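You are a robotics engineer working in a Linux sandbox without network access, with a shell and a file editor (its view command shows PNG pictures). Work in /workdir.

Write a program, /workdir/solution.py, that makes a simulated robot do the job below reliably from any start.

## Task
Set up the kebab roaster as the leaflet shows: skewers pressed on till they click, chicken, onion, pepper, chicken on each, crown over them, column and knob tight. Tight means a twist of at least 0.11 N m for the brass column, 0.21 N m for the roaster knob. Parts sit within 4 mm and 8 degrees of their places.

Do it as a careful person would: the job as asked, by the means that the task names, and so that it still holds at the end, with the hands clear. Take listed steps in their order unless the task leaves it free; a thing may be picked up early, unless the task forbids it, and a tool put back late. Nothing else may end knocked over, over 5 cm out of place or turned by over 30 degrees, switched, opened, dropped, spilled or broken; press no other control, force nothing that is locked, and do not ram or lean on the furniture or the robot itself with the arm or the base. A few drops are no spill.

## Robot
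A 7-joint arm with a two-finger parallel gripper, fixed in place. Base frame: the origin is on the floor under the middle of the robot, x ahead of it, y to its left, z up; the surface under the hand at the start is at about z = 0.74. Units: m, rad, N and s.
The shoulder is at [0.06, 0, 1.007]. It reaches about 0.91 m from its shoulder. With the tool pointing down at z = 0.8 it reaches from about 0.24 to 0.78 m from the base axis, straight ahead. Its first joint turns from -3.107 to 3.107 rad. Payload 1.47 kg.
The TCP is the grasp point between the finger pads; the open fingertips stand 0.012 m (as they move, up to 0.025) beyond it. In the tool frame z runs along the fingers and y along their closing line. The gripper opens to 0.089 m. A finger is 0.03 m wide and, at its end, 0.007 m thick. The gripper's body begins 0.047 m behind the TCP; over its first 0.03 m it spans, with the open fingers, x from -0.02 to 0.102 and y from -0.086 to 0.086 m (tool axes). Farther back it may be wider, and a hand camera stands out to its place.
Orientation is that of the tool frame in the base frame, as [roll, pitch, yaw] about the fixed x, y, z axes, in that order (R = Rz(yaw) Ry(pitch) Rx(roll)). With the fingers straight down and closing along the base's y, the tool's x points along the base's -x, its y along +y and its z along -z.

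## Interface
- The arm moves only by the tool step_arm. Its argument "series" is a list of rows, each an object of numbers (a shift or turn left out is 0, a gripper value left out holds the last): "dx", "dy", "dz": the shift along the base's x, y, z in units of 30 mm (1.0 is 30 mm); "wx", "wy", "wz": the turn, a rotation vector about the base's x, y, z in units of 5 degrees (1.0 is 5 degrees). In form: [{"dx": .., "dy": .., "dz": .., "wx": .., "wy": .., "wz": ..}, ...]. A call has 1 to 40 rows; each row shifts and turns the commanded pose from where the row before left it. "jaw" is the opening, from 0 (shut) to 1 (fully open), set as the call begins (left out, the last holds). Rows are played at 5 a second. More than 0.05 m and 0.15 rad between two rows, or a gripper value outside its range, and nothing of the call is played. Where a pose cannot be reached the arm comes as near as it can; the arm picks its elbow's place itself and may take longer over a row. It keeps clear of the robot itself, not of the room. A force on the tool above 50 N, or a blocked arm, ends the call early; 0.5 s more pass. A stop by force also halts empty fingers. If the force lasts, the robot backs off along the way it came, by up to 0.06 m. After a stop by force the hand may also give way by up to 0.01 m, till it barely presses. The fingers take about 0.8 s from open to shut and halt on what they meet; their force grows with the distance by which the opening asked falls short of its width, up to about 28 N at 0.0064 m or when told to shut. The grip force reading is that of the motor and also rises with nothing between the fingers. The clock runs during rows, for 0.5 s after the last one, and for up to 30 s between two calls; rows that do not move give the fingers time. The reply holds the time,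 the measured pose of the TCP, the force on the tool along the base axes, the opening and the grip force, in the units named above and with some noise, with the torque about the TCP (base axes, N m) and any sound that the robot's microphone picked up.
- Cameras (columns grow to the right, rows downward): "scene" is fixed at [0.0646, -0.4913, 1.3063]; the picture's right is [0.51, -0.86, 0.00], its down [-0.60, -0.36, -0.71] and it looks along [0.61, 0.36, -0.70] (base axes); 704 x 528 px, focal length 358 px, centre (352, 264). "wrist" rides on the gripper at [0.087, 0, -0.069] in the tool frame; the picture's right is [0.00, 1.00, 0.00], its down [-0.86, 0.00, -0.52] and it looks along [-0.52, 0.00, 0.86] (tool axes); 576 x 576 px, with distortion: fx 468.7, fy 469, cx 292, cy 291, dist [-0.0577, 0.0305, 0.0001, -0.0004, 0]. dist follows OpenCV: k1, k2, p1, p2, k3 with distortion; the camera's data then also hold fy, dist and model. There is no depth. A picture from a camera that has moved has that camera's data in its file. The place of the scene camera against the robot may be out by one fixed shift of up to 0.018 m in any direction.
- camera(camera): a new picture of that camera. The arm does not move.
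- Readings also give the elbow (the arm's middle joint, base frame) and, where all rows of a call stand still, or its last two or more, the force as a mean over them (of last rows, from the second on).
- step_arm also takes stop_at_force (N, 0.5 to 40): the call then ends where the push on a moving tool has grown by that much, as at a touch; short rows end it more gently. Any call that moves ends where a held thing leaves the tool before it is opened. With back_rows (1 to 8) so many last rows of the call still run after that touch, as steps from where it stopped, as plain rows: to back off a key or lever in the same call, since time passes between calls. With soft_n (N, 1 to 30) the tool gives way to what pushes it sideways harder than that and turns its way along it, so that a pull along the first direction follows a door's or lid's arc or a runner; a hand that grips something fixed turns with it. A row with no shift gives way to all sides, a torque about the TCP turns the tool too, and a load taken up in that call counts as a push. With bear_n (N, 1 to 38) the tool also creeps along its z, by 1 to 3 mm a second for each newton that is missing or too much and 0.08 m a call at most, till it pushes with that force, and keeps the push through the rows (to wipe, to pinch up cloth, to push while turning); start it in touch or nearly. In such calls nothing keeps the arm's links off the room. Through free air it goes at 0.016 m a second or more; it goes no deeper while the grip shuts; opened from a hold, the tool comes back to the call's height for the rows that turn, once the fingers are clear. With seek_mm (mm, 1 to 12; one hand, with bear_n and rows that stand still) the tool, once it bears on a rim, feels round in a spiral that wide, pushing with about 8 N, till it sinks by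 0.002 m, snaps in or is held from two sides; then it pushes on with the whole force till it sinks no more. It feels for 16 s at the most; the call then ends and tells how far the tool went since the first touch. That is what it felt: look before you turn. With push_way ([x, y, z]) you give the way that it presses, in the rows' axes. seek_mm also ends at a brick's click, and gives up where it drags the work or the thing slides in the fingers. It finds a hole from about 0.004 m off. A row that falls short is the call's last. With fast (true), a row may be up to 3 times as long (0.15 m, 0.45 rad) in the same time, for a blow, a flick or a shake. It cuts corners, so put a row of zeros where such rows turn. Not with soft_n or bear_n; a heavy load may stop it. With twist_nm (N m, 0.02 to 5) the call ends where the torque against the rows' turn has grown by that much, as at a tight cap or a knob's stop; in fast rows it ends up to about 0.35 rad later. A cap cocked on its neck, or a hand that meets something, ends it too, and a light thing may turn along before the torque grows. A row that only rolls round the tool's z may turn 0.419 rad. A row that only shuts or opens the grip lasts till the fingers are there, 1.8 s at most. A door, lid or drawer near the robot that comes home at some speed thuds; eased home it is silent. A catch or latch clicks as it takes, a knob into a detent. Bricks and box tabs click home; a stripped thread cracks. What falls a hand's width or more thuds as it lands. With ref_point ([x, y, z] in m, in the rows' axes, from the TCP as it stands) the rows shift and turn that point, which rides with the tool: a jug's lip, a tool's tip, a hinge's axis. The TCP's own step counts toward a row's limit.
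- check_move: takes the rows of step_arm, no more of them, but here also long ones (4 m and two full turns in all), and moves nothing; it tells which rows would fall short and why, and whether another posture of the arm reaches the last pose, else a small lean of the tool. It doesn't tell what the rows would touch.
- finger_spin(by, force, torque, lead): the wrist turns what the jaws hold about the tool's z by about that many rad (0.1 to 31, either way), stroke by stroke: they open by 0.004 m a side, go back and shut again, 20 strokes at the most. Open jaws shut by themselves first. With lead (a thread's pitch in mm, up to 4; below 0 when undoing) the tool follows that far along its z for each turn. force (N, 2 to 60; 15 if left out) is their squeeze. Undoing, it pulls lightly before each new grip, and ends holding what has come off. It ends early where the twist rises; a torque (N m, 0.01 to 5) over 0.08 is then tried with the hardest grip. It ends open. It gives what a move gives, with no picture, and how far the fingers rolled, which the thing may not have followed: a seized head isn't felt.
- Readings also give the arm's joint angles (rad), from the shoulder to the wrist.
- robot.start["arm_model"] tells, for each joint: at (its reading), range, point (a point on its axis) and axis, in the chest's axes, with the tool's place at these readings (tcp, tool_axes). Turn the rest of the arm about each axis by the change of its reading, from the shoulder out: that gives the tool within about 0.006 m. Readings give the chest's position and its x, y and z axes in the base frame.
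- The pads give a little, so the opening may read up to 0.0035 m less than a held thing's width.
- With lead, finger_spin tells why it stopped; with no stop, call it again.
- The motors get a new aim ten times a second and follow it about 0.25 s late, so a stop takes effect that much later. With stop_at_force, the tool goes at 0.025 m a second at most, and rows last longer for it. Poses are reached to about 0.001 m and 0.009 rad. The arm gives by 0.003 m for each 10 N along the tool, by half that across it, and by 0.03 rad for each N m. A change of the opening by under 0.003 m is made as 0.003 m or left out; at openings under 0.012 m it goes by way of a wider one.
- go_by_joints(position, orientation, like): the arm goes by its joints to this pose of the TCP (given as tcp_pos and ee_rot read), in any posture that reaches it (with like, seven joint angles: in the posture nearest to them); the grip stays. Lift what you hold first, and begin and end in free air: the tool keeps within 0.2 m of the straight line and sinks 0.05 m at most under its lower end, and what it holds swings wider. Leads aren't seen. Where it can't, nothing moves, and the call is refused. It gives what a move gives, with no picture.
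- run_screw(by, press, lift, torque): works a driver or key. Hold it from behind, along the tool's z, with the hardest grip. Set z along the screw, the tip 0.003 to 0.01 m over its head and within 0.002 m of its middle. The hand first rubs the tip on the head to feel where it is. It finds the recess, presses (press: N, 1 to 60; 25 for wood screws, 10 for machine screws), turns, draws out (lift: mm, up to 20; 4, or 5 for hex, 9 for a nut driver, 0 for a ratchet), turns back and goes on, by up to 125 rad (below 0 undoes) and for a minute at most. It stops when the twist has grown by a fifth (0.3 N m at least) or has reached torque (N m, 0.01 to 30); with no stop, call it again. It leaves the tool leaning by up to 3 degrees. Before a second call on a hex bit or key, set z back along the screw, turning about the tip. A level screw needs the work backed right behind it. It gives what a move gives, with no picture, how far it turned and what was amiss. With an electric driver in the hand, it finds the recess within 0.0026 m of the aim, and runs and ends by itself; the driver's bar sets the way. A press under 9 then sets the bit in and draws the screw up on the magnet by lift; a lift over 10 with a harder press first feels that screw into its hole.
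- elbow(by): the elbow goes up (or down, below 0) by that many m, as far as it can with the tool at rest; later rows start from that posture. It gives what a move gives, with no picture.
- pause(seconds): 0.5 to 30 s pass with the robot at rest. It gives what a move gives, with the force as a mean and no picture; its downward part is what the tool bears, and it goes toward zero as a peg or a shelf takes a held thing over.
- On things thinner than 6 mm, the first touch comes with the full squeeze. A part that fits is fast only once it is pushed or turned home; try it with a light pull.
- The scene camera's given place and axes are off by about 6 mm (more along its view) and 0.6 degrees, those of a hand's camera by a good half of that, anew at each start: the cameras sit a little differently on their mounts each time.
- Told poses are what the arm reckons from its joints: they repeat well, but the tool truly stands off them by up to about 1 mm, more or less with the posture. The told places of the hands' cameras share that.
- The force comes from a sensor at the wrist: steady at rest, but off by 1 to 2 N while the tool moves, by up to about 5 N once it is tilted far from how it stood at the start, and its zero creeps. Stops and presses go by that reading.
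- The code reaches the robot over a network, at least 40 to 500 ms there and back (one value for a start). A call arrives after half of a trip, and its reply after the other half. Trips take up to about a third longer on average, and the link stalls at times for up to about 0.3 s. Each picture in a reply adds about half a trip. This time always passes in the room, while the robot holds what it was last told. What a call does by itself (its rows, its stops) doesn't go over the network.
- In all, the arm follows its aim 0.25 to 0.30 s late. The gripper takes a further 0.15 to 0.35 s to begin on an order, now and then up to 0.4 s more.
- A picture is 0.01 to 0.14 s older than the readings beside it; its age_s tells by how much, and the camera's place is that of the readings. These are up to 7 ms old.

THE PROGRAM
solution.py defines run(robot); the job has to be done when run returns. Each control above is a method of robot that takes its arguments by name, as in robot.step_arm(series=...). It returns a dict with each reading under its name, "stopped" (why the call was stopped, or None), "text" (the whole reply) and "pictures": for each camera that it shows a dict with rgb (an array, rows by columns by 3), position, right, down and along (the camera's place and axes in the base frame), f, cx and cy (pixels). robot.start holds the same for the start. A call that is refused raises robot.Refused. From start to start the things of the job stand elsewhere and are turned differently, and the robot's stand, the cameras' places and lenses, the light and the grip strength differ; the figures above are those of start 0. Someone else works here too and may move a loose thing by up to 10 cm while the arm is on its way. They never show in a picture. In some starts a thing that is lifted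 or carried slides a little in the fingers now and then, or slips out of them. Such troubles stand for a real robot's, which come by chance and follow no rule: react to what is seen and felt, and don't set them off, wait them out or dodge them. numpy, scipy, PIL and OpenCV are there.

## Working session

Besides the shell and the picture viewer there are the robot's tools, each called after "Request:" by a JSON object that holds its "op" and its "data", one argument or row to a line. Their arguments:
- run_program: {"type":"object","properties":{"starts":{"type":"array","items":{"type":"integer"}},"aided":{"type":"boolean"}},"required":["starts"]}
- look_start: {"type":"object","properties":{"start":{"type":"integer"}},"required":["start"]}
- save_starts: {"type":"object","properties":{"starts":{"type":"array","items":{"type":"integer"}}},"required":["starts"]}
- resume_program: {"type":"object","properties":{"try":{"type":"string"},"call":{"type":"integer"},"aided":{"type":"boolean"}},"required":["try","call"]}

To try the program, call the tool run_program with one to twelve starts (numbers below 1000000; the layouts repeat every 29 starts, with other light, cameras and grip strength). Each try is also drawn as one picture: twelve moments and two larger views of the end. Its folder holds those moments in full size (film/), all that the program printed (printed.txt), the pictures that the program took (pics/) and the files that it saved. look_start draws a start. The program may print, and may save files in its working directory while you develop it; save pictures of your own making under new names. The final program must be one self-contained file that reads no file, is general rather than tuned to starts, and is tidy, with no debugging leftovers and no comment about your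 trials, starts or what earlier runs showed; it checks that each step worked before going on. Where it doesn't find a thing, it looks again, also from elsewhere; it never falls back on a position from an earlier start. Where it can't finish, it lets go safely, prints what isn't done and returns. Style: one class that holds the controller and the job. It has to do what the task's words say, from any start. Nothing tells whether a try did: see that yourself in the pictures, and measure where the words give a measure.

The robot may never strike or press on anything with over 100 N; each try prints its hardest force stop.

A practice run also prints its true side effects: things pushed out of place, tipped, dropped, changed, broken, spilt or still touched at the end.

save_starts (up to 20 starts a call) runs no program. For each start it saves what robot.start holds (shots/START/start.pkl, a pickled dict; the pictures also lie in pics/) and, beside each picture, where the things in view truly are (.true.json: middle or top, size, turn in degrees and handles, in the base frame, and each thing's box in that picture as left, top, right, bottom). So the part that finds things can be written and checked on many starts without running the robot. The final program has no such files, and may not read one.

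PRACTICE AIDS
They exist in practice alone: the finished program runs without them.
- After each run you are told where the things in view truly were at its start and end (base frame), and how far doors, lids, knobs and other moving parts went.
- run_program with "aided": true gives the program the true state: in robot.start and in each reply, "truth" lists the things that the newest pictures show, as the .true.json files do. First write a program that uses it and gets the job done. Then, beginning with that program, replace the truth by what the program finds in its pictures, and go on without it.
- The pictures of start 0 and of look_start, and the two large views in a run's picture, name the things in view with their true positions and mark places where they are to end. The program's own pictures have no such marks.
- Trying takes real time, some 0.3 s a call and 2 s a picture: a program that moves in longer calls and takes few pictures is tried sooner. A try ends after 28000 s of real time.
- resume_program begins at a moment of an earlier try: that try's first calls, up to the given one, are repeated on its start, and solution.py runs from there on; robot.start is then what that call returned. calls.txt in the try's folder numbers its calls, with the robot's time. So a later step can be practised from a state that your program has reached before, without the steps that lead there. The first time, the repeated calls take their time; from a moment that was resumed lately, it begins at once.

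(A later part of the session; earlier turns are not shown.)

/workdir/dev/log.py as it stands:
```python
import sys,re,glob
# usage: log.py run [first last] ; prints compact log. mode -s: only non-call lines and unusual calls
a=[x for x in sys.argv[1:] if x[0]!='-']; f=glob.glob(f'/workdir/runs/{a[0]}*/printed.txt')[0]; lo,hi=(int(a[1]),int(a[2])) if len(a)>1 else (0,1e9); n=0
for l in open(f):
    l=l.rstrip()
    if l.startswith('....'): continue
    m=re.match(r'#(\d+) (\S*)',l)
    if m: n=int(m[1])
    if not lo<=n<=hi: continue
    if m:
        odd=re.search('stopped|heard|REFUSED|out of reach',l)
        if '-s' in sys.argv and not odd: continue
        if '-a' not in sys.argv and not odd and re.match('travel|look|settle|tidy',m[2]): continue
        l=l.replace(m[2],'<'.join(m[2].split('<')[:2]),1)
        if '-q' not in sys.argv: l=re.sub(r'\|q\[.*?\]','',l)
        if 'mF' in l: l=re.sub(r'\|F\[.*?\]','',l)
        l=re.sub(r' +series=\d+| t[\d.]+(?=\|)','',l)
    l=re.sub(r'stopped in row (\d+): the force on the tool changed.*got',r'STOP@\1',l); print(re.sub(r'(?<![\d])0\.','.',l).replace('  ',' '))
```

```bash
cd /workdir; for s in 124 119 131; do echo == $s; python3 dev/log.py 014_start$s | grep -vE 'stock [^k]|rise<l[ei]|pan \[|set_gap<let' | cut -c1-140 | head -36; done
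```

```text
== 124
#1 __init__<run camera camera=wrist taken
  stock knob 1 [.63 .35 .34]
  examine moved 4 knob [.724 .3838 .739 ] yaw -2 tilt .0 s .35 | knob [.7272 .3834 .7672] yaw 3 tilt 179.3 s .55
  choose 8.54 [.727 .376 .77 1.594 .65 .047]
  again [.3107 1.3887] .41
#29 rise<lower stop_at_force=8|[.7275,.3751,.7691]|F[-2.0,-1.1,-.9]|T[.2,-.23,-.19]|gap.0476|gf.0
#32 set_gap<close_on jaw=.0|[.7275,.3763,.7698]|mF[-2.13,-1.23,-1.17]|T[.22,-.25,-.2]|gap.032|gf28.0
  held [-5.1 -.  7.2] [38.1 .1] .00 | [-5.2 -3.  7.1] [38.2 .6] .24 SLID
  swung [-.9 -1.6 3.6] [40.4 -.8] .33
Setback it has slid between the fingers
  choose .58 [ .608 .26  .782 5.236 -.866 .046]
#38 rise<lower stop_at_force=4|[.6076,.2595,.7817]|F[-2.5,-1.0,-2.6]|T[.3,-.11,-.32]|gap.032|gf28.0
  stock knob 1 [.57 .37 .31]
  examine moved 2 knob [.5919 .2714 .754 ] yaw -4 tilt .0 s .48 | knob [.5999 .2588 .7692] yaw 4 tilt 90.4 s .63
  choose 4.46 [ .592 .273 .784 2.097 -.25  .047]
  again [ .0544 -.2282] .44
#53 rise<lower stop_at_force=8|[.5924,.2736,.7842]|F[1.0,-.3,.7]|T[.09,.16,-.03]|gap.0468|gf.0
#59 set_gap<close_on jaw=.0|[.5913,.2735,.7834]|mF[1.24,.02,.38]|T[.05,.19,-.05]|gap.0308|gf28.0
  held [13.2 -. 18. ] [-76.2  . ] .00 | [13.3 .2 18. ] [-76.2 -.4] .44
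  choose .01 [ .512 .106 .784 2.094 -.241 .045]
#63 rise<lower stop_at_force=4|[.5118,.1067,.7834]|F[.2,-.6,3.0]|T[.06,.17,-.04]|gap.0308|gf27.8
  examine moved 5 knob [.5135 .1053 .754 ] yaw 7 tilt .0 s .49 | knob [.5203 .092 .7692] yaw 7 tilt 90.1 s .66
  choose 4.06 [.511 .109 .785 5.235 .5  .047]
  again [ .5048 -.4196] .48
#72 rise<lower stop_at_force=8|[.5117,.1091,.7849]|F[1.8,.3,.6]|T[.01,.26,-.14]|gap.0472|gf.0
#78 set_gap<close_on jaw=.0|[.5107,.1091,.7847]|mF[1.53,.03,.91]|T[.09,.24,-.11]|gap.0308|gf27.8
  held [-10.2 -.  23.4] [61.3 .1] .00 | [-9.9 .9 23.7] [61.1 -2.6] .21 SLID
  swung [-8.5 .4 21. ] [62.8 -.6] .27
Setback it has slid between the fingers
  choose 1.49 [ .629 .277 .781 5.236 -1.   .045]
#83 rise<lower stop_at_force=4|[.6288,.2767,.78]|F[-3.0,-1.9,-1.4]|T[.35,.0,-.38]|gap.0308|gf28.3
  stock knob 1 [.74 .39 .33]
  examine moved 1 knob [.6224 .2881 .754 ] yaw 5 tilt .0 s .64 | knob [.623 .2875 .7548] yaw 4 tilt 2.5 s .67
  choose .0 [.622 .288 .785 4.099 .  .047]
  again [-.4385 -.2895] .54
#98 rise<lower stop_at_force=8|[.6218,.2887,.7839]|F[.5,-.6,.1]|T[.1,.06,.0]|gap.0472|gf.0
== 119
#1 __init__<run camera camera=wrist taken
  stock knob 1 [.53 .39 .32]
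  examine moved 8 knob [.7569 .3378 .739 ] yaw -2 tilt .0 s .56 | knob [.7476 .3264 .7532] yaw 0 tilt 87.5 s .66
  choose 5.99 [ .754 .334 .769 3.999 -.3  .047]
  again [ .0821 -.2439] .48
#29 rise<lower stop_at_force=8|[.7534,.3338,.7691]|F[-.2,.2,.5]|T[-.03,-.02,-.02]|gap.0471|gf.0
#35 set_gap<close_on jaw=.0|[.7543,.3339,.7695]|mF[-.14,.16,.22]|T[-.05,-.03,-.03]|gap.0315|gf27.9
  held [-14.6  .  12.6] [75.2 -.1] .00 | [-15.4 -.1 11.9] [75.2 -.4] .36
  choose .09 [ .54  .072 .785 4.538 -.258 .046]
#39 rise<lower stop_at_force=4|[.5405,.0724,.7841]|F[-.1,.1,-.1]|T[.0,-.01,-.01]|gap.0315|gf27.7
  examine moved 2 knob [.5404 .0752 .754 ] yaw 2 tilt .0 s .49 | knob [.5383 .0608 .7696] yaw 2 tilt 90.9 s .63
  choose 4.25 [ .541 .078 .784 1.417 -.35  .047]
  again [ .0256 -1.3495] .57
#48 rise<lower stop_at_force=8|[.5411,.0781,.7844]|F[.2,-.1,.3]|T[.04,.01,-.01]|gap.0471|gf.1
#49 set_gap<close_on jaw=.0|[.541,.0781,.7844]|mF[.07,.1,.25]|T[.01,-.01,.0]|gap.0308|gf27.7
  held [12.6 -.1 20.4] [-70.8  .2] .00 | [12.3 -. 20. ] [-70.8 -.5] .38
  choose .05 [ .537 .078 .784 1.745 -.336 .045]
#53 rise<lower stop_at_force=4|[.5377,.0788,.7844]|F[.0,.5,2.3]|T[-.01,.03,-.01]|gap.0308|gf28.1
  examine moved 3 knob [.541 .0762 .754 ] yaw 8 tilt .0 s .50 | knob [.5417 .0615 .7691] yaw -3 tilt 90.5 s .65
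  choose 4.27 [ .539 .08  .784 1.734 -.4  .047]
  again [ .0475 -.9334] .58
#62 rise<lower stop_at_force=8|[.5382,.08,.7846]|F[.0,.0,.2]|T[.03,.0,.0]|gap.0467|gf.1
#68 set_gap<close_on jaw=.0|[.5388,.0794,.7836]|mF[.04,.1,.27]|T[.04,-.02,.01]|gap.0312|gf27.7
  held [11.9 . 20.8] [-67.6 -.1] .00 | [11.7 -.2 20.6] [-67.6  .3] .42
  choose 3.93 [.54 .06 .783 1.745 .7  .045]
#72 rise<lower stop_at_force=4|[.5405,.0598,.7825]|F[-1.3,-.3,2.5]|T[-.1,-.04,-.02]|gap.0312|gf28.1
  examine moved 17 knob [.5454 .0554 .754 ] yaw 0 tilt .0 s .65 | knob [.5447 .0559 .7539] yaw -4 tilt 2.9 s .64
  choose .0 [.545 .055 .785 4.371 .  .047]
  again [-.3899 .5056] .52
#81 rise<lower stop_at_force=8|[.5463,.0557,.785]|F[.0,.0,.6]|T[.01,.0,-.01]|gap.0467|gf.1
#85 set_gap<close_on jaw=.0|[.5457,.0561,.7852]|mF[-.24,.13,1.84]|T[-.06,.04,.0]|gap.0315|gf28.3
  held [-.4 -. 31.2] [. .1] .00 | [-.7 -.1 30.9] [-. .] .33
FETCHED [-.7 -.1 30.9] [-. .] .33
  choose .05 [.539 .069 .785 4.538 .  .046]
#89 rise<lower stop_at_force=4|[.5401,.069,.7852]|F[.0,.4,.7]|T[-.04,-.01,.01]|gap.0315|gf28.5|STOP@6
  examine moved 1 knob [.5405 .0681 .754 ] yaw 1 tilt .0 s .64 | knob [.5408 .0681 .7539] yaw 1 tilt .8 s .64
== 131
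#1 __init__<run camera camera=wrist taken
  stock knob 1 [.6 .41 .33]
  examine moved 4 knob [.721 .008 .739] yaw -0 tilt .0 s .60 | knob [.7179 .0124 .7447] yaw -1 tilt 19.1 s .70
  choose .84 [.723 .004 .781 2.173 .3  .047]
  again [ 1.9105 -1.575 ] .47
#31 rise<lower stop_at_force=8|[.7239,.005,.7803]|F[-.4,-.3,-.2]|T[.05,-.06,-.02]|gap.0471|gf.1
#37 set_gap<close_on jaw=.0|[.7246,.0037,.7809]|mF[-.51,.03,-.43]|T[.01,-.05,-.01]|gap.0316|gf27.7
  held [ 2.4 -.1 37.1] [2. .3] .00 | [ 3.3 .1 38.1] [2. .3] .41
FETCHED [ 3.3 .1 38.1] [2. .3] .41
  choose .02 [ .221 .443 .792 3.491 -.034 .046]
#41 rise<lower stop_at_force=4|[.2206,.4422,.7945]|F[-.5,.0,.2]|T[-.03,-.08,.0]|gap.0316|gf27.6|STOP@6
  examine moved 2 knob [.2246 .4428 .754 ] yaw -1 tilt .0 s .58 | knob [.2237 .4433 .7551] yaw 15 tilt 4.0 s .61
real 144 cpu 34
```

```bash
cd /workdir && wc -l src/*.py && cat src/c_job.py
```

```text
   593 src/a_head.py
   119 src/b_arm.py
   565 src/c_job.py
  1267 src/main.py
  2544 total


# ---------------------------------------------------------------- the job

COLUMN_TORQUE, KNOB_TORQUE = 0.17, 0.29
SEEN, CLEARLY_SEEN = 0.33, 0.42
STUD_TOP = SEAT + COLUMN.height


def leaflet():
    """The leaflet's steps in their order, each as a part and its seat in the pan's frame."""
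    steps = [(COLUMN, UP * SEAT)] + [(SKEWER, peg + UP * SEAT) for peg in PEGS]
    height = SEAT + COLLAR
    for kind in (CHICKEN, ONION, PEPPER, CHICKEN):
        steps += [(kind, peg + UP * height) for peg in PEGS]
        height += kind.height
    height = SEAT + SHOULDER_OF_COLUMN
    return steps + [(CROWN, UP * height), (KNOB, UP * (height + CROWN.height))]


class KebabRoaster:
    """A step that goes wrong raises RuntimeError; the work place is then looked over and the step tried again."""

    def __init__(self, robot):
        self.robot = robot
        self.reading = robot.start
        self.mount = np.zeros(6)
        self.board_tint = np.zeros(2)
        self.board = self.pan = None
        self.held = None  # in the tool frame
        self.mounted = []  # in the pan's frame
        self.loose, self.doubted = [], []
        self.take_measured_pose()
        view = make_view(robot.camera(camera='wrist')['pictures']['wrist'])
        self.camera_in_tool = {'told_place': (view.place - self.place) @ self.axes, 'told_axes': self.axes.T @ view.axes}

    # ---- moving

    def measured(self):
        return np.array(self.reading['tcp_pos'], float), Rotation.from_euler('xyz', self.reading['ee_rot']).as_matrix()

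    def take_measured_pose(self):
        self.place, self.axes = self.measured()
        self.heading = np.arctan2(-self.axes[0, 1], self.axes[1, 1])
        self.pitch = np.arctan2(self.axes[:, 2] @ level(self.heading), -self.axes[2, 2])

    def follow(self, poses, step=0.044, rest=2, **options):
        """Moves through poses (place, heading, pitch); False if the arm was stopped."""
        rows = []
        for place, heading, pitch in poses:
            axes = hand(heading, pitch)
            shift, spin = place - self.place, turn_between(self.axes, axes)
            count = int(np.ceil(max(length(shift) / step, length(spin) / 0.145) - 1e-4))
            if count:
                values = np.concatenate([shift / 0.03, np.degrees(spin) / 5]) / count
                rows += [dict(zip(('dx', 'dy', 'dz', 'wx', 'wy', 'wz'), values.tolist()))] * count
            self.place, self.axes, self.heading, self.pitch = np.array(place, float), axes, heading, pitch
        rows += [{'dx': 0.0}] * (rest if rows else 1)
        for first in range(0, len(rows), 40):
            self.reading = self.robot.step_arm(series=rows[first:first + 40], **options)
            stopped = self.reading['stopped'] or any(key.startswith('out of reach') for key in self.reading)
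            if stopped:
                self.take_measured_pose()
            self.check_hold()
            if stopped:
                return False
        return True

    def check_hold(self):
        if self.held and (self.reading['gripper_force'] < 3 or self.reading['finger_gap'] < 0.003):
            self.held = None
            raise RuntimeError('it is not between the fingers')

    def clear_height(self):
        """The height of the TCP at which the hand and its load pass over everything."""
        hang = length(placed(self.held, self.held.shape.points)).max() if self.held and self.held.shape in POSTS else 0
        return CLEAR_Z + max(hang, 0.045 if self.held else 0.025)

    def route(self, place, heading, pitch):
        """Poses that lead up, round the shoulder above everything on the table, and down."""
        ends = []
        for p, h, t, roll in ((self.place, self.heading, self.pitch, self.reading['joint angles'][6]),
                              (place, heading, pitch, posture(place, hand(heading, pitch))[0][6])):
            unwound = bearing(p) + np.pi - roll
            ends.append([bearing(p), length((p - SHOULDER)[:2]), p[2], unwound + wrap(h - unwound), t])
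        start, end = np.array(ends)
        share = np.linspace(0, 1, 400)[:, None]
        over = start + (end - start) * share
        over[:, 2] = np.maximum(over[:, 2], self.clear_height())
        if abs((end - start)[3] - (end - start)[0]) > 1.0:
            over[:, 4] *= np.clip(np.abs(share[:, 0] - 0.5) * 4 - 1, 0, 1)
        path = np.concatenate([start + (over[0] - start) * share, over, over[-1] + (end - over[-1]) * share])
        axes = hand(path[:, 3], path[:, 4])
        places = within_reach(SHOULDER * [1, 1, 0] + level(path[:, 0]) * path[:, 1:2] + UP * path[:, 2:3], axes)
        effort = np.maximum(length(np.diff(places, axis=0)) / 0.040, length(np.diff(path[:, 3:], axis=0)) / 0.125)
        poses = []
        for first in (0, 400, 800):
            done = np.cumsum(effort[first:first + 399])
            marks = np.linspace(0, done[-1], int(np.ceil(done[-1] - 1e-3)) + 1)[1:]
            poses += [(places[i], *path[i, 3:]) for i in first + 1 + np.searchsorted(done, marks - 1e-9)]
        return poses + [(place, heading, pitch)]

    def travel(self, place, heading, pitch, gap=None):
        options = {} if gap is None else {'jaw': float(min(gap / FULL_GAP, 1))}
        for attempt in range(3):
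            if attempt or abs(self.reading['joint angles'][2]) > 0.7:
                self.tidy_posture()
            if self.follow(self.route(place, heading, pitch), **options):
                return
        raise RuntimeError('the arm could not get there')

    def tidy_posture(self):
        """Brings the elbow back up, well above the table."""
        height = max(self.place[2], self.clear_height() + 0.06)
        self.follow([(within_reach(at_height(self.place, height), self.axes), self.heading, self.pitch)], rest=0)
        radius = np.clip(length((self.place - SHOULDER)[:2]), 0.36, 0.5)
        place = at_height(SHOULDER + radius * level(bearing(self.place)), height)
        axes = hand(bearing(place) + np.pi - np.clip(self.reading['joint angles'][6], -1.8, 1.8), 0.0)
        try:
            self.reading = self.robot.go_by_joints(position=place.tolist(), like=posture(place, axes)[0].tolist(),
                                                   orientation=Rotation.from_matrix(axes).as_euler('xyz').tolist())
        except self.robot.Refused:
            return
        self.take_measured_pose()

    def settle(self, place, heading, pitch, tolerance):
        """Goes straight to a pose in free air, and trims it by the readings."""
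        for _ in range(5):
            now, axes = self.measured()
            if (length((now - place) * [1, 1, 0.5]) < tolerance
                    and length(turn_between(hand(heading, pitch), axes)) < 10 * tolerance):
                return
            self.place = self.place + 0.7 * (now - self.place)
            self.axes = turn(0.7 * turn_between(self.axes, axes)) @ self.axes
            if not self.follow([(place, heading, pitch)], step=0.02):
                raise RuntimeError('the arm was stopped')

    def rise(self, by, step=0.02, **options):
        return self.follow([(self.place + UP * by, self.heading, self.pitch)], step=step, rest=0, **options)

    def lower(self, by, force, step=0.002):
        """Goes down until something pushes back with a force; gives the way that was left."""
        goal = self.measured()[0][2] - by
        self.rise(-by, step, stop_at_force=force)
        return self.measured()[0][2] - goal

    def set_gap(self, gap):
        self.follow([], jaw=float(min(gap / FULL_GAP, 1)))

    # ---- looking

    def look(self):
        view = remount(make_view(self.robot.camera(camera='wrist')['pictures']['wrist']), self.mount)
        view.board_tint = self.board_tint
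        place, axes = self.measured()
        return masked(view, place + corners(hand_boxes(self.reading['finger_gap'])[:3]) @ axes.T)

    def look_from(self, target, distance, heading, pitch):
        """A picture of a target from about that distance, heading and pitch, as the arm allows."""
        headings, pitches, distances = (a.ravel() for a in np.meshgrid(
            heading + np.radians(np.arange(-180, 180, 10)), pitch + np.arange(-6, 7) * 0.1,
            distance * np.array([0.85, 1, 1.15, 1.3, 1.5])))
        axes = hand(headings, pitches)
        sight = hand(headings, pitches + CAMERA_LEAN)[..., 2]
        places = target - sight * distances[:, None] - axes @ CAMERA_PLACE
        cost = (strain(places, axes) + np.abs(headings - heading) + 2 * np.abs(pitches - pitch)
                + 3 * np.abs(distances / distance - 1))
        cost[(places[:, 2] < self.clear_height()) | (pitches < -0.8)] = np.inf
        i = cost.argmin()
        if not np.isfinite(cost[i]):
            raise RuntimeError('there is no place to look from')
        self.travel(places[i], headings[i], pitches[i], None if self.held else FULL_GAP)
        return without(self.look(), [self.load()] if self.held else [])

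    def overview(self, attempt=0):
        """Pictures of the whole board; each attempt takes them from other sides."""
< truncated lines 224-322 >
...hind the board, on the wall to its left and on all the things."""
        across, up = np.meshgrid(np.arange(-0.6, 0.6, 0.015), np.arange(0, 0.4, 0.015))
        sheet = np.stack([0.245 + 0.56 * up, np.clip(across, -0.205, 0.24), up - 0.015], -1)
        wall = np.stack([across, np.full_like(up, 0.6), up], -1)
        room = placed(self.board, np.concatenate([sheet, wall]).reshape(-1, 3))
        return np.concatenate([room] + [cloud(item) for item in self.loose + [self.pan]])

    def ground_gap(self, place, axes, gap):
        """How far the hand is above the board or the table."""
        points = place + np.linspace(*np.split(corners(hand_boxes(gap)), 2, 1), 9).reshape(-1, 3) @ axes.T
        beyond = (np.abs((points - self.board.place) @ self.board.axes)[:, :2] - BOARD_HALF).max(1)
        return (points[:, 2] - np.interp(beyond, [0.003, 0.010], [BOARD_Z, TABLE_Z])).min()

    def choose(self, options, lift):
        """The best of some hand poses (cost, place, heading, pitch, gap) that the arm can come down to."""
        costs, places, headings, pitches, gaps = (np.array(column) for column in zip(*options))
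        axes, points = hand(headings, pitches), self.obstacles()
        roll = posture(places, axes)[0][:, 6] - self.reading['joint angles'][6]
        costs = costs + strain(places, axes) + strain(places + UP * lift, axes) + 0.04 * np.abs(roll)
        least, choice = np.inf, None
        for i in np.argsort(costs):
            if costs[i] >= least:
                break
            free = clearance(places[i], axes[i], gaps[i], points)
            cost = costs[i] + 150 * max(0.010 - free, 0) if free > 0.001 else np.inf
            if cost < least:
                least, choice = cost, options[i][1:]
        print('   choose', round(least, 2), choice and np.hstack(choice).round(3))  #DBG
        if choice is None:
            raise RuntimeError('there is no room for the hand')
        return choice

    def plan_grasp(self, item):
        options = []
        for point, heading, cost in grips(item):
            lean = np.arctan2(-item.axes[:, 2] @ level(heading), item.axes[2, 2])
            span = width_across(item, heading)
            for pitch in PITCHES:
                axes = hand(heading, pitch)
                place = point - 0.012 * axes[:, 2]
                lift = max(0.002 - self.ground_gap(place, axes, span), 0.001 - self.ground_gap(place, axes, span + 0.016), 0)
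                options += [(cost + 3 * abs(wrap(pitch - lean)) + pitch ** 2 + 100 * lift + 40 * (0.016 - room),
                             place + UP * lift, heading, pitch, span + room) for room in (0.016, 0.008)]
        return self.choose(options, 0.03)

    def close_on(self, item):
        """Shuts the fingers; on food only until they squeeze lightly."""
        if item.shape not in FOOD:
            return self.set_gap(0.0)
        for squeeze in (0.0055, 0.0086, 0.0117):
            self.set_gap(min(width_across(item, self.heading), ONION.width) - squeeze)
            if self.reading['gripper_force'] > 6:
                break

    def grasp(self, item):
        place, heading, pitch, gap = self.plan_grasp(item)
        self.travel(place + UP * 0.03, heading, pitch, gap)
        again = refine(item, [self.look()], [0.001, 0.001, 0], 0)
        print('   again', 1000 * (again.place - item.place)[:2], round(again.score, 2))  #DBG
        if again.score < 0.25:
            raise RuntimeError('it has been moved')
        place = place + (again.place - item.place) / 2
        self.settle(place + UP * 0.03, heading, pitch, 0.0015)
        if self.lower(self.measured()[0][2] - place[2], 8, 0.005) > 0.004:
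            raise RuntimeError('the fingers met something')
        self.settle(place, heading, pitch, 0.0005 if item.shape in (COLUMN, KNOB) else 0.0012)
        self.close_on(item)
        place, axes = self.measured()
        self.held = thing(item.shape, (again.place - place) @ axes, axes.T @ again.axes)
        self.held.place[1] -= middle(self.held)[1]
        self.check_hold()

    def let_go(self):
        self.held = None
        self.set_gap(self.reading['finger_gap'] + 0.014)
        self.rise(0.03)

    def lift(self):
        if not self.rise(0.03, 0.005, stop_at_force=7):
            self.let_go()
            raise RuntimeError('something holds it down')

    def upright_pitch(self):
        """The hand's pitch at which the held thing stands upright."""
        return np.arctan2(-self.held.axes[0, 2], -self.held.axes[2, 2])

    def set_down(self):
        """Puts the held thing on a free spot of the board: upright, or on its side if the hand cannot tip so far."""
        pitch, kind = self.upright_pitch(), self.held.shape
        if not PITCHES[0] - 0.5 < pitch < PITCHES[-1] + 0.5:
            pitch -= np.sign(pitch) * np.pi / 2
        spots = grid(self.board.place, BOARD_HALF - kind.radius - 0.03, 0.03, compass(self.board.axes[:, 0])).reshape(-1, 3)
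        taken = np.concatenate([cloud(item) for item in self.loose + [self.pan]])
        free = np.array([min(length((taken - spot)[:, :2]).min(), length(spot - self.pan.place) - BOWL.radius) for spot in spots])
        costs = 40 * np.maximum(kind.radius + 0.06 - free, 0) + 3 * np.abs(length((spots - SHOULDER)[:, :2]) - 0.47)
        options, gap = [], self.reading['finger_gap'] + 0.014
        for i in np.argsort(costs)[:12]:
            for heading in np.radians(np.arange(0, 360, 20)):
                for share in (1.0, 0.85, 0.7):
                    tipped = share * np.clip(pitch, PITCHES[0], PITCHES[-1])
                    axes = hand(heading, tipped)
                    body = placed(self.held, kind.points) @ axes.T
                    place = spots[i] - at_height(body.mean(0), body[:, 2].min())
                    place[2] += max(0.002 - self.ground_gap(place, axes, gap), 0)
                    options.append((costs[i] + 8 * abs(tipped - pitch), place, heading, tipped, gap))
        place, heading, pitch, _ = self.choose(options, 0.03)
        self.travel(place + UP * 0.015, heading, pitch)
        self.lower(0.016, 4, 0.003)
        self.loose.append(self.load())
        self.let_go()
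        return self.loose[-1]

    def fetch(self, kind, attempt):
        """Takes a thing of a kind so that it can be held upright; turns it over on the board where needed."""
        item = best(other for other in self.loose if other.shape is kind)
        for _ in range(4):
            item = self.examine(item, attempt)
            listed = min((other for other in self.loose if other.shape is kind), key=lambda other: length(other.place - item.place))
            self.loose = [other for other in self.loose if other is not listed]
            self.grasp(item)
            self.lift()
            self.watch_load(self.look())
            if abs(self.held.axes[1, 2]) < 0.12 and abs(self.upright_pitch()) < (1.05 if kind in POSTS else 0.55):
                return
            item = self.set_down()
        raise RuntimeError('it could not be turned upright')

    def pose_for(self, point, heading):
        """The hand pose that has the held thing upright on a point of the pan's frame."""
        pitch = self.upright_pitch()
        return placed(self.pan, point) - hand(heading, pitch) @ self.held.place, heading, pitch

    def crown_heading(self, near):
        """The nearest heading at which the crown's rings are over the skewers."""
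        arm = hand(near, self.upright_pitch()) @ self.held.axes @ PEGS[0]
        return near + wrap(compass(self.pan.axes @ PEGS[0]) - compass(arm), 2 * np.pi / 3)

    def line_up(self, top, depth):
        """Carries the held thing over the top of a peg, rod or stud and looks at both; gives the heading."""
        kind = self.held.shape
        for _ in range(3):
            headings = [self.crown_heading(h) for h in (0, 2.1, 4.2)] if kind is CROWN else np.radians(np.arange(0, 360, 10))
            inward = compass(-self.pan.axes @ top)
            options = [(6 * length(top[:2]) * abs(wrap(heading - inward)), *self.pose_for(top - UP * depth, heading),
                        kind.width + 0.014) for heading in headings]
            heading = self.choose(options, depth + 0.04)[1]
            self.travel(*self.pose_for(top + UP * 0.04, heading))
            view = self.look()
            self.watch_load(view)
            if self.track_pan([without(view, [self.load()])]) and abs(self.upright_pitch() - self.pitch) < 0.1:
                return self.crown_heading(heading) if kind is CROWN else heading
        raise RuntimeError('it could not be lined up')

    def slide_on(self, top, depth):
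        """Lowers the held thing over a peg, rod or stud, trying a little to each side if it lands on the end.

        Gives the way by which it stays short of the depth.
        """
        heading = self.line_up(top, depth)
        stride, above, entry, enough = (0.0025, 0.008, 0.024, 0.014) if self.held.shape in FOOD else (0.0011, 0.005, 0.012, 0.0045)
        for ahead, aside in ((0, 0), (1, 0), (-1, 0), (2, 0), (-2, 0), (0, 1), (0, -1)):
            place, heading, pitch = self.pose_for(top + UP * above, heading)
            place = place + stride * (ahead * level(heading) + aside * level(heading + np.pi / 2))
            self.settle(place, heading, pitch, 0.4 * stride)
            left = self.lower(above + entry, 4)
            if left > entry - enough:
                left = self.lower(left, 7)
            if left < entry - enough:
                return self.lower(left + depth - entry, 7, 0.005 if depth > 0.03 else 0.002) if depth > entry else left
            self.rise(above + entry - left + 0.002)
        raise RuntimeError('it would not go on')

    def seen_at(self, kind, seat, tolerance):
        """The thing that pictures show at a seat, or no more than so far over it; None if they show none."""
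        views = []
        for side in (0.3, -0.6, 1.1):
            target = placed(self.pan, seat * [0.5, 0.5, 0.7] + UP * kind.height / 2)
            heading = compass(-self.pan.axes @ seat) if length(seat[:2]) else bearing(target) + np.pi
            views.append(self.look_from(target, 0.3, heading + side, 0.3))
            if not self.track_pan(views[-1:]):
                continue
            place = placed(self.pan, seat)
            guesses = [best_shift(thing(kind, place + UP * 0.008, axes), views, (0, 0, 0.012), 0.002) for axes in yaws(kind, 0.002)]
            found = best(refine(guess, views, [0.0003, 0.0003, 0.003], [0, 0, 0.2]) for guess in best(guesses, 3))
            print('   CONFIRM', kind.name, (1000 * (found.place - place)).round(1), round(found.score, 2))  #DBG
            if found.score > SEEN and abs(found.place[2] - place[2]) < tolerance:
                return found
        return None

    def grip_upright(self, kind, seat):
        """Takes a grip from straight above on a thing that is on its peg or stud, unless the hand has one."""
        if self.held and (abs(self.pitch) > 0.02 or abs(self.held.place[0]) > 0.0018):
            self.let_go()
        if not self.held:
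            item = self.seen_at(kind, seat, 0.02)
            if not item:
                raise RuntimeError('it did not stay on')
            self.grasp(item)

    # ---- the steps

    def put_on(self, kind, seat):
        if kind in FOOD:
            tip = SEAT + SKEWER.height
            self.slide_on(at_height(seat, tip), min(self.held.place[2] + PALM, tip - seat[2]) - 0.006)
            self.let_go()
        elif kind is CROWN:
            if self.slide_on(UP * STUD_TOP, STUD_TOP - seat[2]) > 0.012:
                raise RuntimeError('its rings did not go over the skewers')
            self.let_go()
        else:
            self.slide_on(at_height(seat, STUD_TOP if kind is KNOB else PEG_TOP), 0.012)

    def screw_tight(self, torque):
        self.held = None
        for _ in range(6):
            self.reading = self.robot.finger_spin(by=31, lead=1, torque=torque)
            self.take_measured_pose()
            if 'torque asked' in (self.reading['stopped'] or ''):
                return
        raise RuntimeError('it did not come tight')

    def press_home(self):
        """Pushes in short steps until the click. Under load the arm gives outward, which is made up for."""
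        aim = self.measured()[0]
        push = -0.003 * (UP + 0.4 * level(bearing(aim)))
        for _ in range(14):
            self.follow([(self.place + push + (aim - self.measured()[0]) * [0.7, 0.7, 0], self.heading, self.pitch)])
            clicked = 'heard' in self.reading
            if clicked or self.reading['ft_force'][2] > 38:
                break
        home = self.measured()[0]
        self.follow([(home + UP * (0 if clicked else 0.004), self.heading, self.pitch)], step=0.01)
        if not clicked and self.measured()[0][2] > home[2] + 0.002:
            raise RuntimeError('it did not click, and it yields to a light pull')

    def make_fast(self, kind, seat):
        self.grip_upright(kind, seat)
        if kind is SKEWER:
            self.press_home()
        else:
            self.screw_tight(KNOB_TORQUE if kind is KNOB else COLUMN_TORQUE)
        self.let_go()

    def free_hand(self):
        if self.held:
            self.lift()
            self.set_down()
        elif self.place[2] < self.clear_height():
            self.rise(0.03)

    def mount_part(self, kind, seat):
        """One step of the leaflet, in several attempts if need be; False if all of them fail."""
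        brought = False
        for attempt in range(7):
            try:
                if attempt:
                    self.free_hand()
                if not (brought and self.seen_at(kind, seat, 0.02)):
                    brought = False
                    if attempt or not self.pan:
                        self.take_stock(attempt)
                    self.fetch(kind, attempt)
                    brought = True
                    self.put_on(kind, seat)
                if kind in (COLUMN, SKEWER, KNOB):
                    self.make_fast(kind, seat)
                if not self.seen_at(kind, seat, 0.0035):
                    raise RuntimeError('it is not seen in its place')
                self.mounted.append(thing(kind, seat))
                self.pan.shape = roaster_shape(self.mounted)
                return True
            except (RuntimeError, self.robot.Refused) as setback:
                print(f'Setback with the {kind.name}: {setback}.')
        return False

    def run(self):
        steps = leaflet()
        while steps and self.mount_part(*steps[0]):
            steps.pop(0)
        if steps:
            print('Not done: ' + ', '.join(kind.name for kind, _ in steps) + '.')
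        try:
            self.free_hand()
        except (RuntimeError, self.robot.Refused) as setback:
            print(f'The part in the hand could not be put down: {setback}.')
        self.tidy_posture()


def run(robot):
    KebabRoaster(robot).run()
```

```bash
cd /workdir && cat src/b_arm.py
```

```text
# ---------------------------------------------------------------- arm and hand
# A hand pose is a place, a heading (the way that the hand camera looks)
# and a pitch (how far the fingers tip toward that heading); the closing line stays level.

SHOULDER = np.array([0.06, 0.0, 1.007])
UPPER_ARM, UPPER_BEND = np.hypot(0.0525, 0.293), np.arctan2(0.0525, 0.293)
FOREARM, FOREARM_BEND = np.hypot(0.0775, 0.3425), np.arctan2(-0.0775, 0.3425)
WRIST_BACK, WRIST_ASIDE = 0.247, 0.076
MAX_STRETCH = 0.641
FULL_GAP = 0.0887
PALM = 0.047
CAMERA_PLACE = np.array([0.087, 0.0, -0.069])
CAMERA_LEAN = 0.543
CLEAR_Z = BOARD_Z + 0.165
PITCHES = np.arange(-20, 15) * 0.05


def hand(heading, pitch):
    heading, pitch = np.broadcast_arrays(np.asarray(heading, float), np.asarray(pitch, float))
    y = level(heading + np.pi / 2)
    z = level(heading) * np.sin(pitch)[..., None] - UP * np.cos(pitch)[..., None]
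    return np.stack([np.cross(y, z), y, z], -1)


def posture(place, axes):
    """The joint angles with the elbow up, and the distance from the shoulder to the wrist."""
    x, z = axes[..., 0], axes[..., 2]
    flange = place - WRIST_BACK * z - SHOULDER
    forearm = unit(flange)
    for _ in range(12):
        aside = unit(forearm - dot(forearm, z)[..., None] * z)
        wrist = flange - WRIST_ASIDE * aside
        stretch = np.linalg.norm(wrist, axis=-1)
        swing = np.arctan2(wrist[..., 1], wrist[..., 0])
        slope = np.arccos(wrist[..., 2] / stretch)
        upper, fore = (np.arccos(np.clip((a * a + stretch ** 2 - b * b) / (2 * a * stretch), -1, 1))
                       for a, b in ((UPPER_ARM, FOREARM), (FOREARM, UPPER_ARM)))
        lift, bend = slope - upper - UPPER_BEND, slope + fore - FOREARM_BEND
        forearm = level(swing) * np.sin(bend)[..., None] + UP * np.cos(bend)[..., None]
    hinge, plane = np.cross(aside, z), level(swing + np.pi / 2)
    twist = np.arctan2(dot(np.cross(plane, hinge), forearm), dot(plane, hinge))
    flex = np.arctan2(dot(forearm, aside), dot(forearm, z))
    roll = np.arctan2(dot(np.cross(aside, x), z), dot(aside, x))
    return np.stack([swing, lift, 0 * lift, bend - lift, twist, flex, roll], -1), stretch


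def strain(place, axes):
    """How awkward a pose is for the arm: 0 when easy, infinite when out of reach."""
    joints, stretch = posture(place, axes)
    elbow, twist, flex, roll = joints[..., 3], np.abs(joints[..., 4]), joints[..., 5], np.abs(joints[..., 6])
    able = (stretch < MAX_STRETCH) & (elbow < 3.12) & (twist < 1.5) & (flex > 0.2) & (roll < 2.9)
    cost = 3 * np.maximum(roll - 2.3, 0) + 5 * np.maximum(0.45 - flex, 0) + np.maximum(twist - 0.8, 0)
    return np.where(able, cost, np.inf)


def within_reach(place, axes):
    """The places, drawn in toward the shoulder as far as the arm needs."""
    for _ in range(4):
        excess = np.maximum(posture(place, axes)[1] - MAX_STRETCH, 0)
        place = place - excess[..., None] * unit((place - SHOULDER) * [1, 1, 0])
    return place


def bearing(place):
    return np.arctan2(place[..., 1] - SHOULDER[1], place[..., 0] - SHOULDER[0])


def fingertip(gap):
    """How far the fingertips stand beyond the TCP at an opening."""
    return np.sqrt(0.055 ** 2 - (0.0355 - (FULL_GAP - gap) / 2) ** 2) - 0.030


def hand_boxes(gap):
    """The hand's half on the side of +y as boxes (low and high corner) in the tool frame."""
    y, tip = gap / 2, fingertip(gap)
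    return np.array([[[-0.015, y, tip - 0.016], [0.015, y + 0.007, tip]],
                     [[-0.015, y, tip - 0.060], [0.015, y + 0.013, tip - 0.016]],
                     [[-0.015, y, tip - 0.075], [0.015, y + 0.024, tip - 0.040]],
                     [[-0.010, y, -0.090], [0.010, y + 0.042, tip - 0.060]],
                     [[-0.032, 0, -0.150], [0.032, 0.048, -PALM]],
                     [[-0.057, 0, -0.125], [-0.030, 0.018, -0.078]],
                     [[0.066, 0, -0.110], [0.104, 0.022, -0.062]],
                     [[-0.050, 0, -0.300], [0.050, 0.050, -0.150]]])


def corners(boxes):
    pick = np.array([[i, j, k] for i in (0, 1) for j in (0, 1) for k in (0, 1)])
    half = boxes[:, pick, np.arange(3)]
    return np.concatenate([half, half * [1, -1, 1]])


def clearance(place, axes, gap, points):
    """The least distance between the hand, on its way straight down to a pose, and some points."""
    points = points[length((points - place)[:, :2]) < 0.25]
    local = (np.concatenate([points, points - UP * 0.015]) - place) @ axes
    local[:, 1] = np.abs(local[:, 1])
    return min(length(np.maximum(np.maximum(low - local, local - high), 0)).min(initial=1) for low, high in hand_boxes(gap))


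def width_across(item, heading):
    """How wide a thing is between the fingers."""
    return np.ptp(placed(item, item.shape.points) @ level(heading + np.pi / 2)) if item.shape in FOOD else item.shape.width


def grips(item):
    """The ways to take a thing, as points between the pads with a heading and a cost each."""
    kind, axis = item.shape, item.axes[:, 2]
    if kind is CROWN:
        return [(placed(item, 0.49 * end + UP * 0.005), compass(item.axes @ end) + back, back)
                for end in PEGS for back in (0, np.pi)]
    heights = {'column': 0.096, 'skewer': 0.078, 'knob': 0.019} if axis[2] > 0.7 else {}
    point = placed(item, UP * heights.get(kind.name, kind.height / 2))
    if abs(axis[2]) < 0.98:
        return [(point, compass(axis) + back + off, 4 * abs(off)) for back in (0, np.pi) for off in np.arange(-3, 4) * 0.12]
    count = max(kind.sides, 4) if kind.sides else 36
    offs = np.arange(-2, 3) * 0.22 if kind in (CHICKEN, PEPPER) else [0]
    return [(point, compass(item.axes[:, 0]) + 2 * np.pi * i / count + off, 8 * abs(off)) for off in offs for i in range(count)]
```

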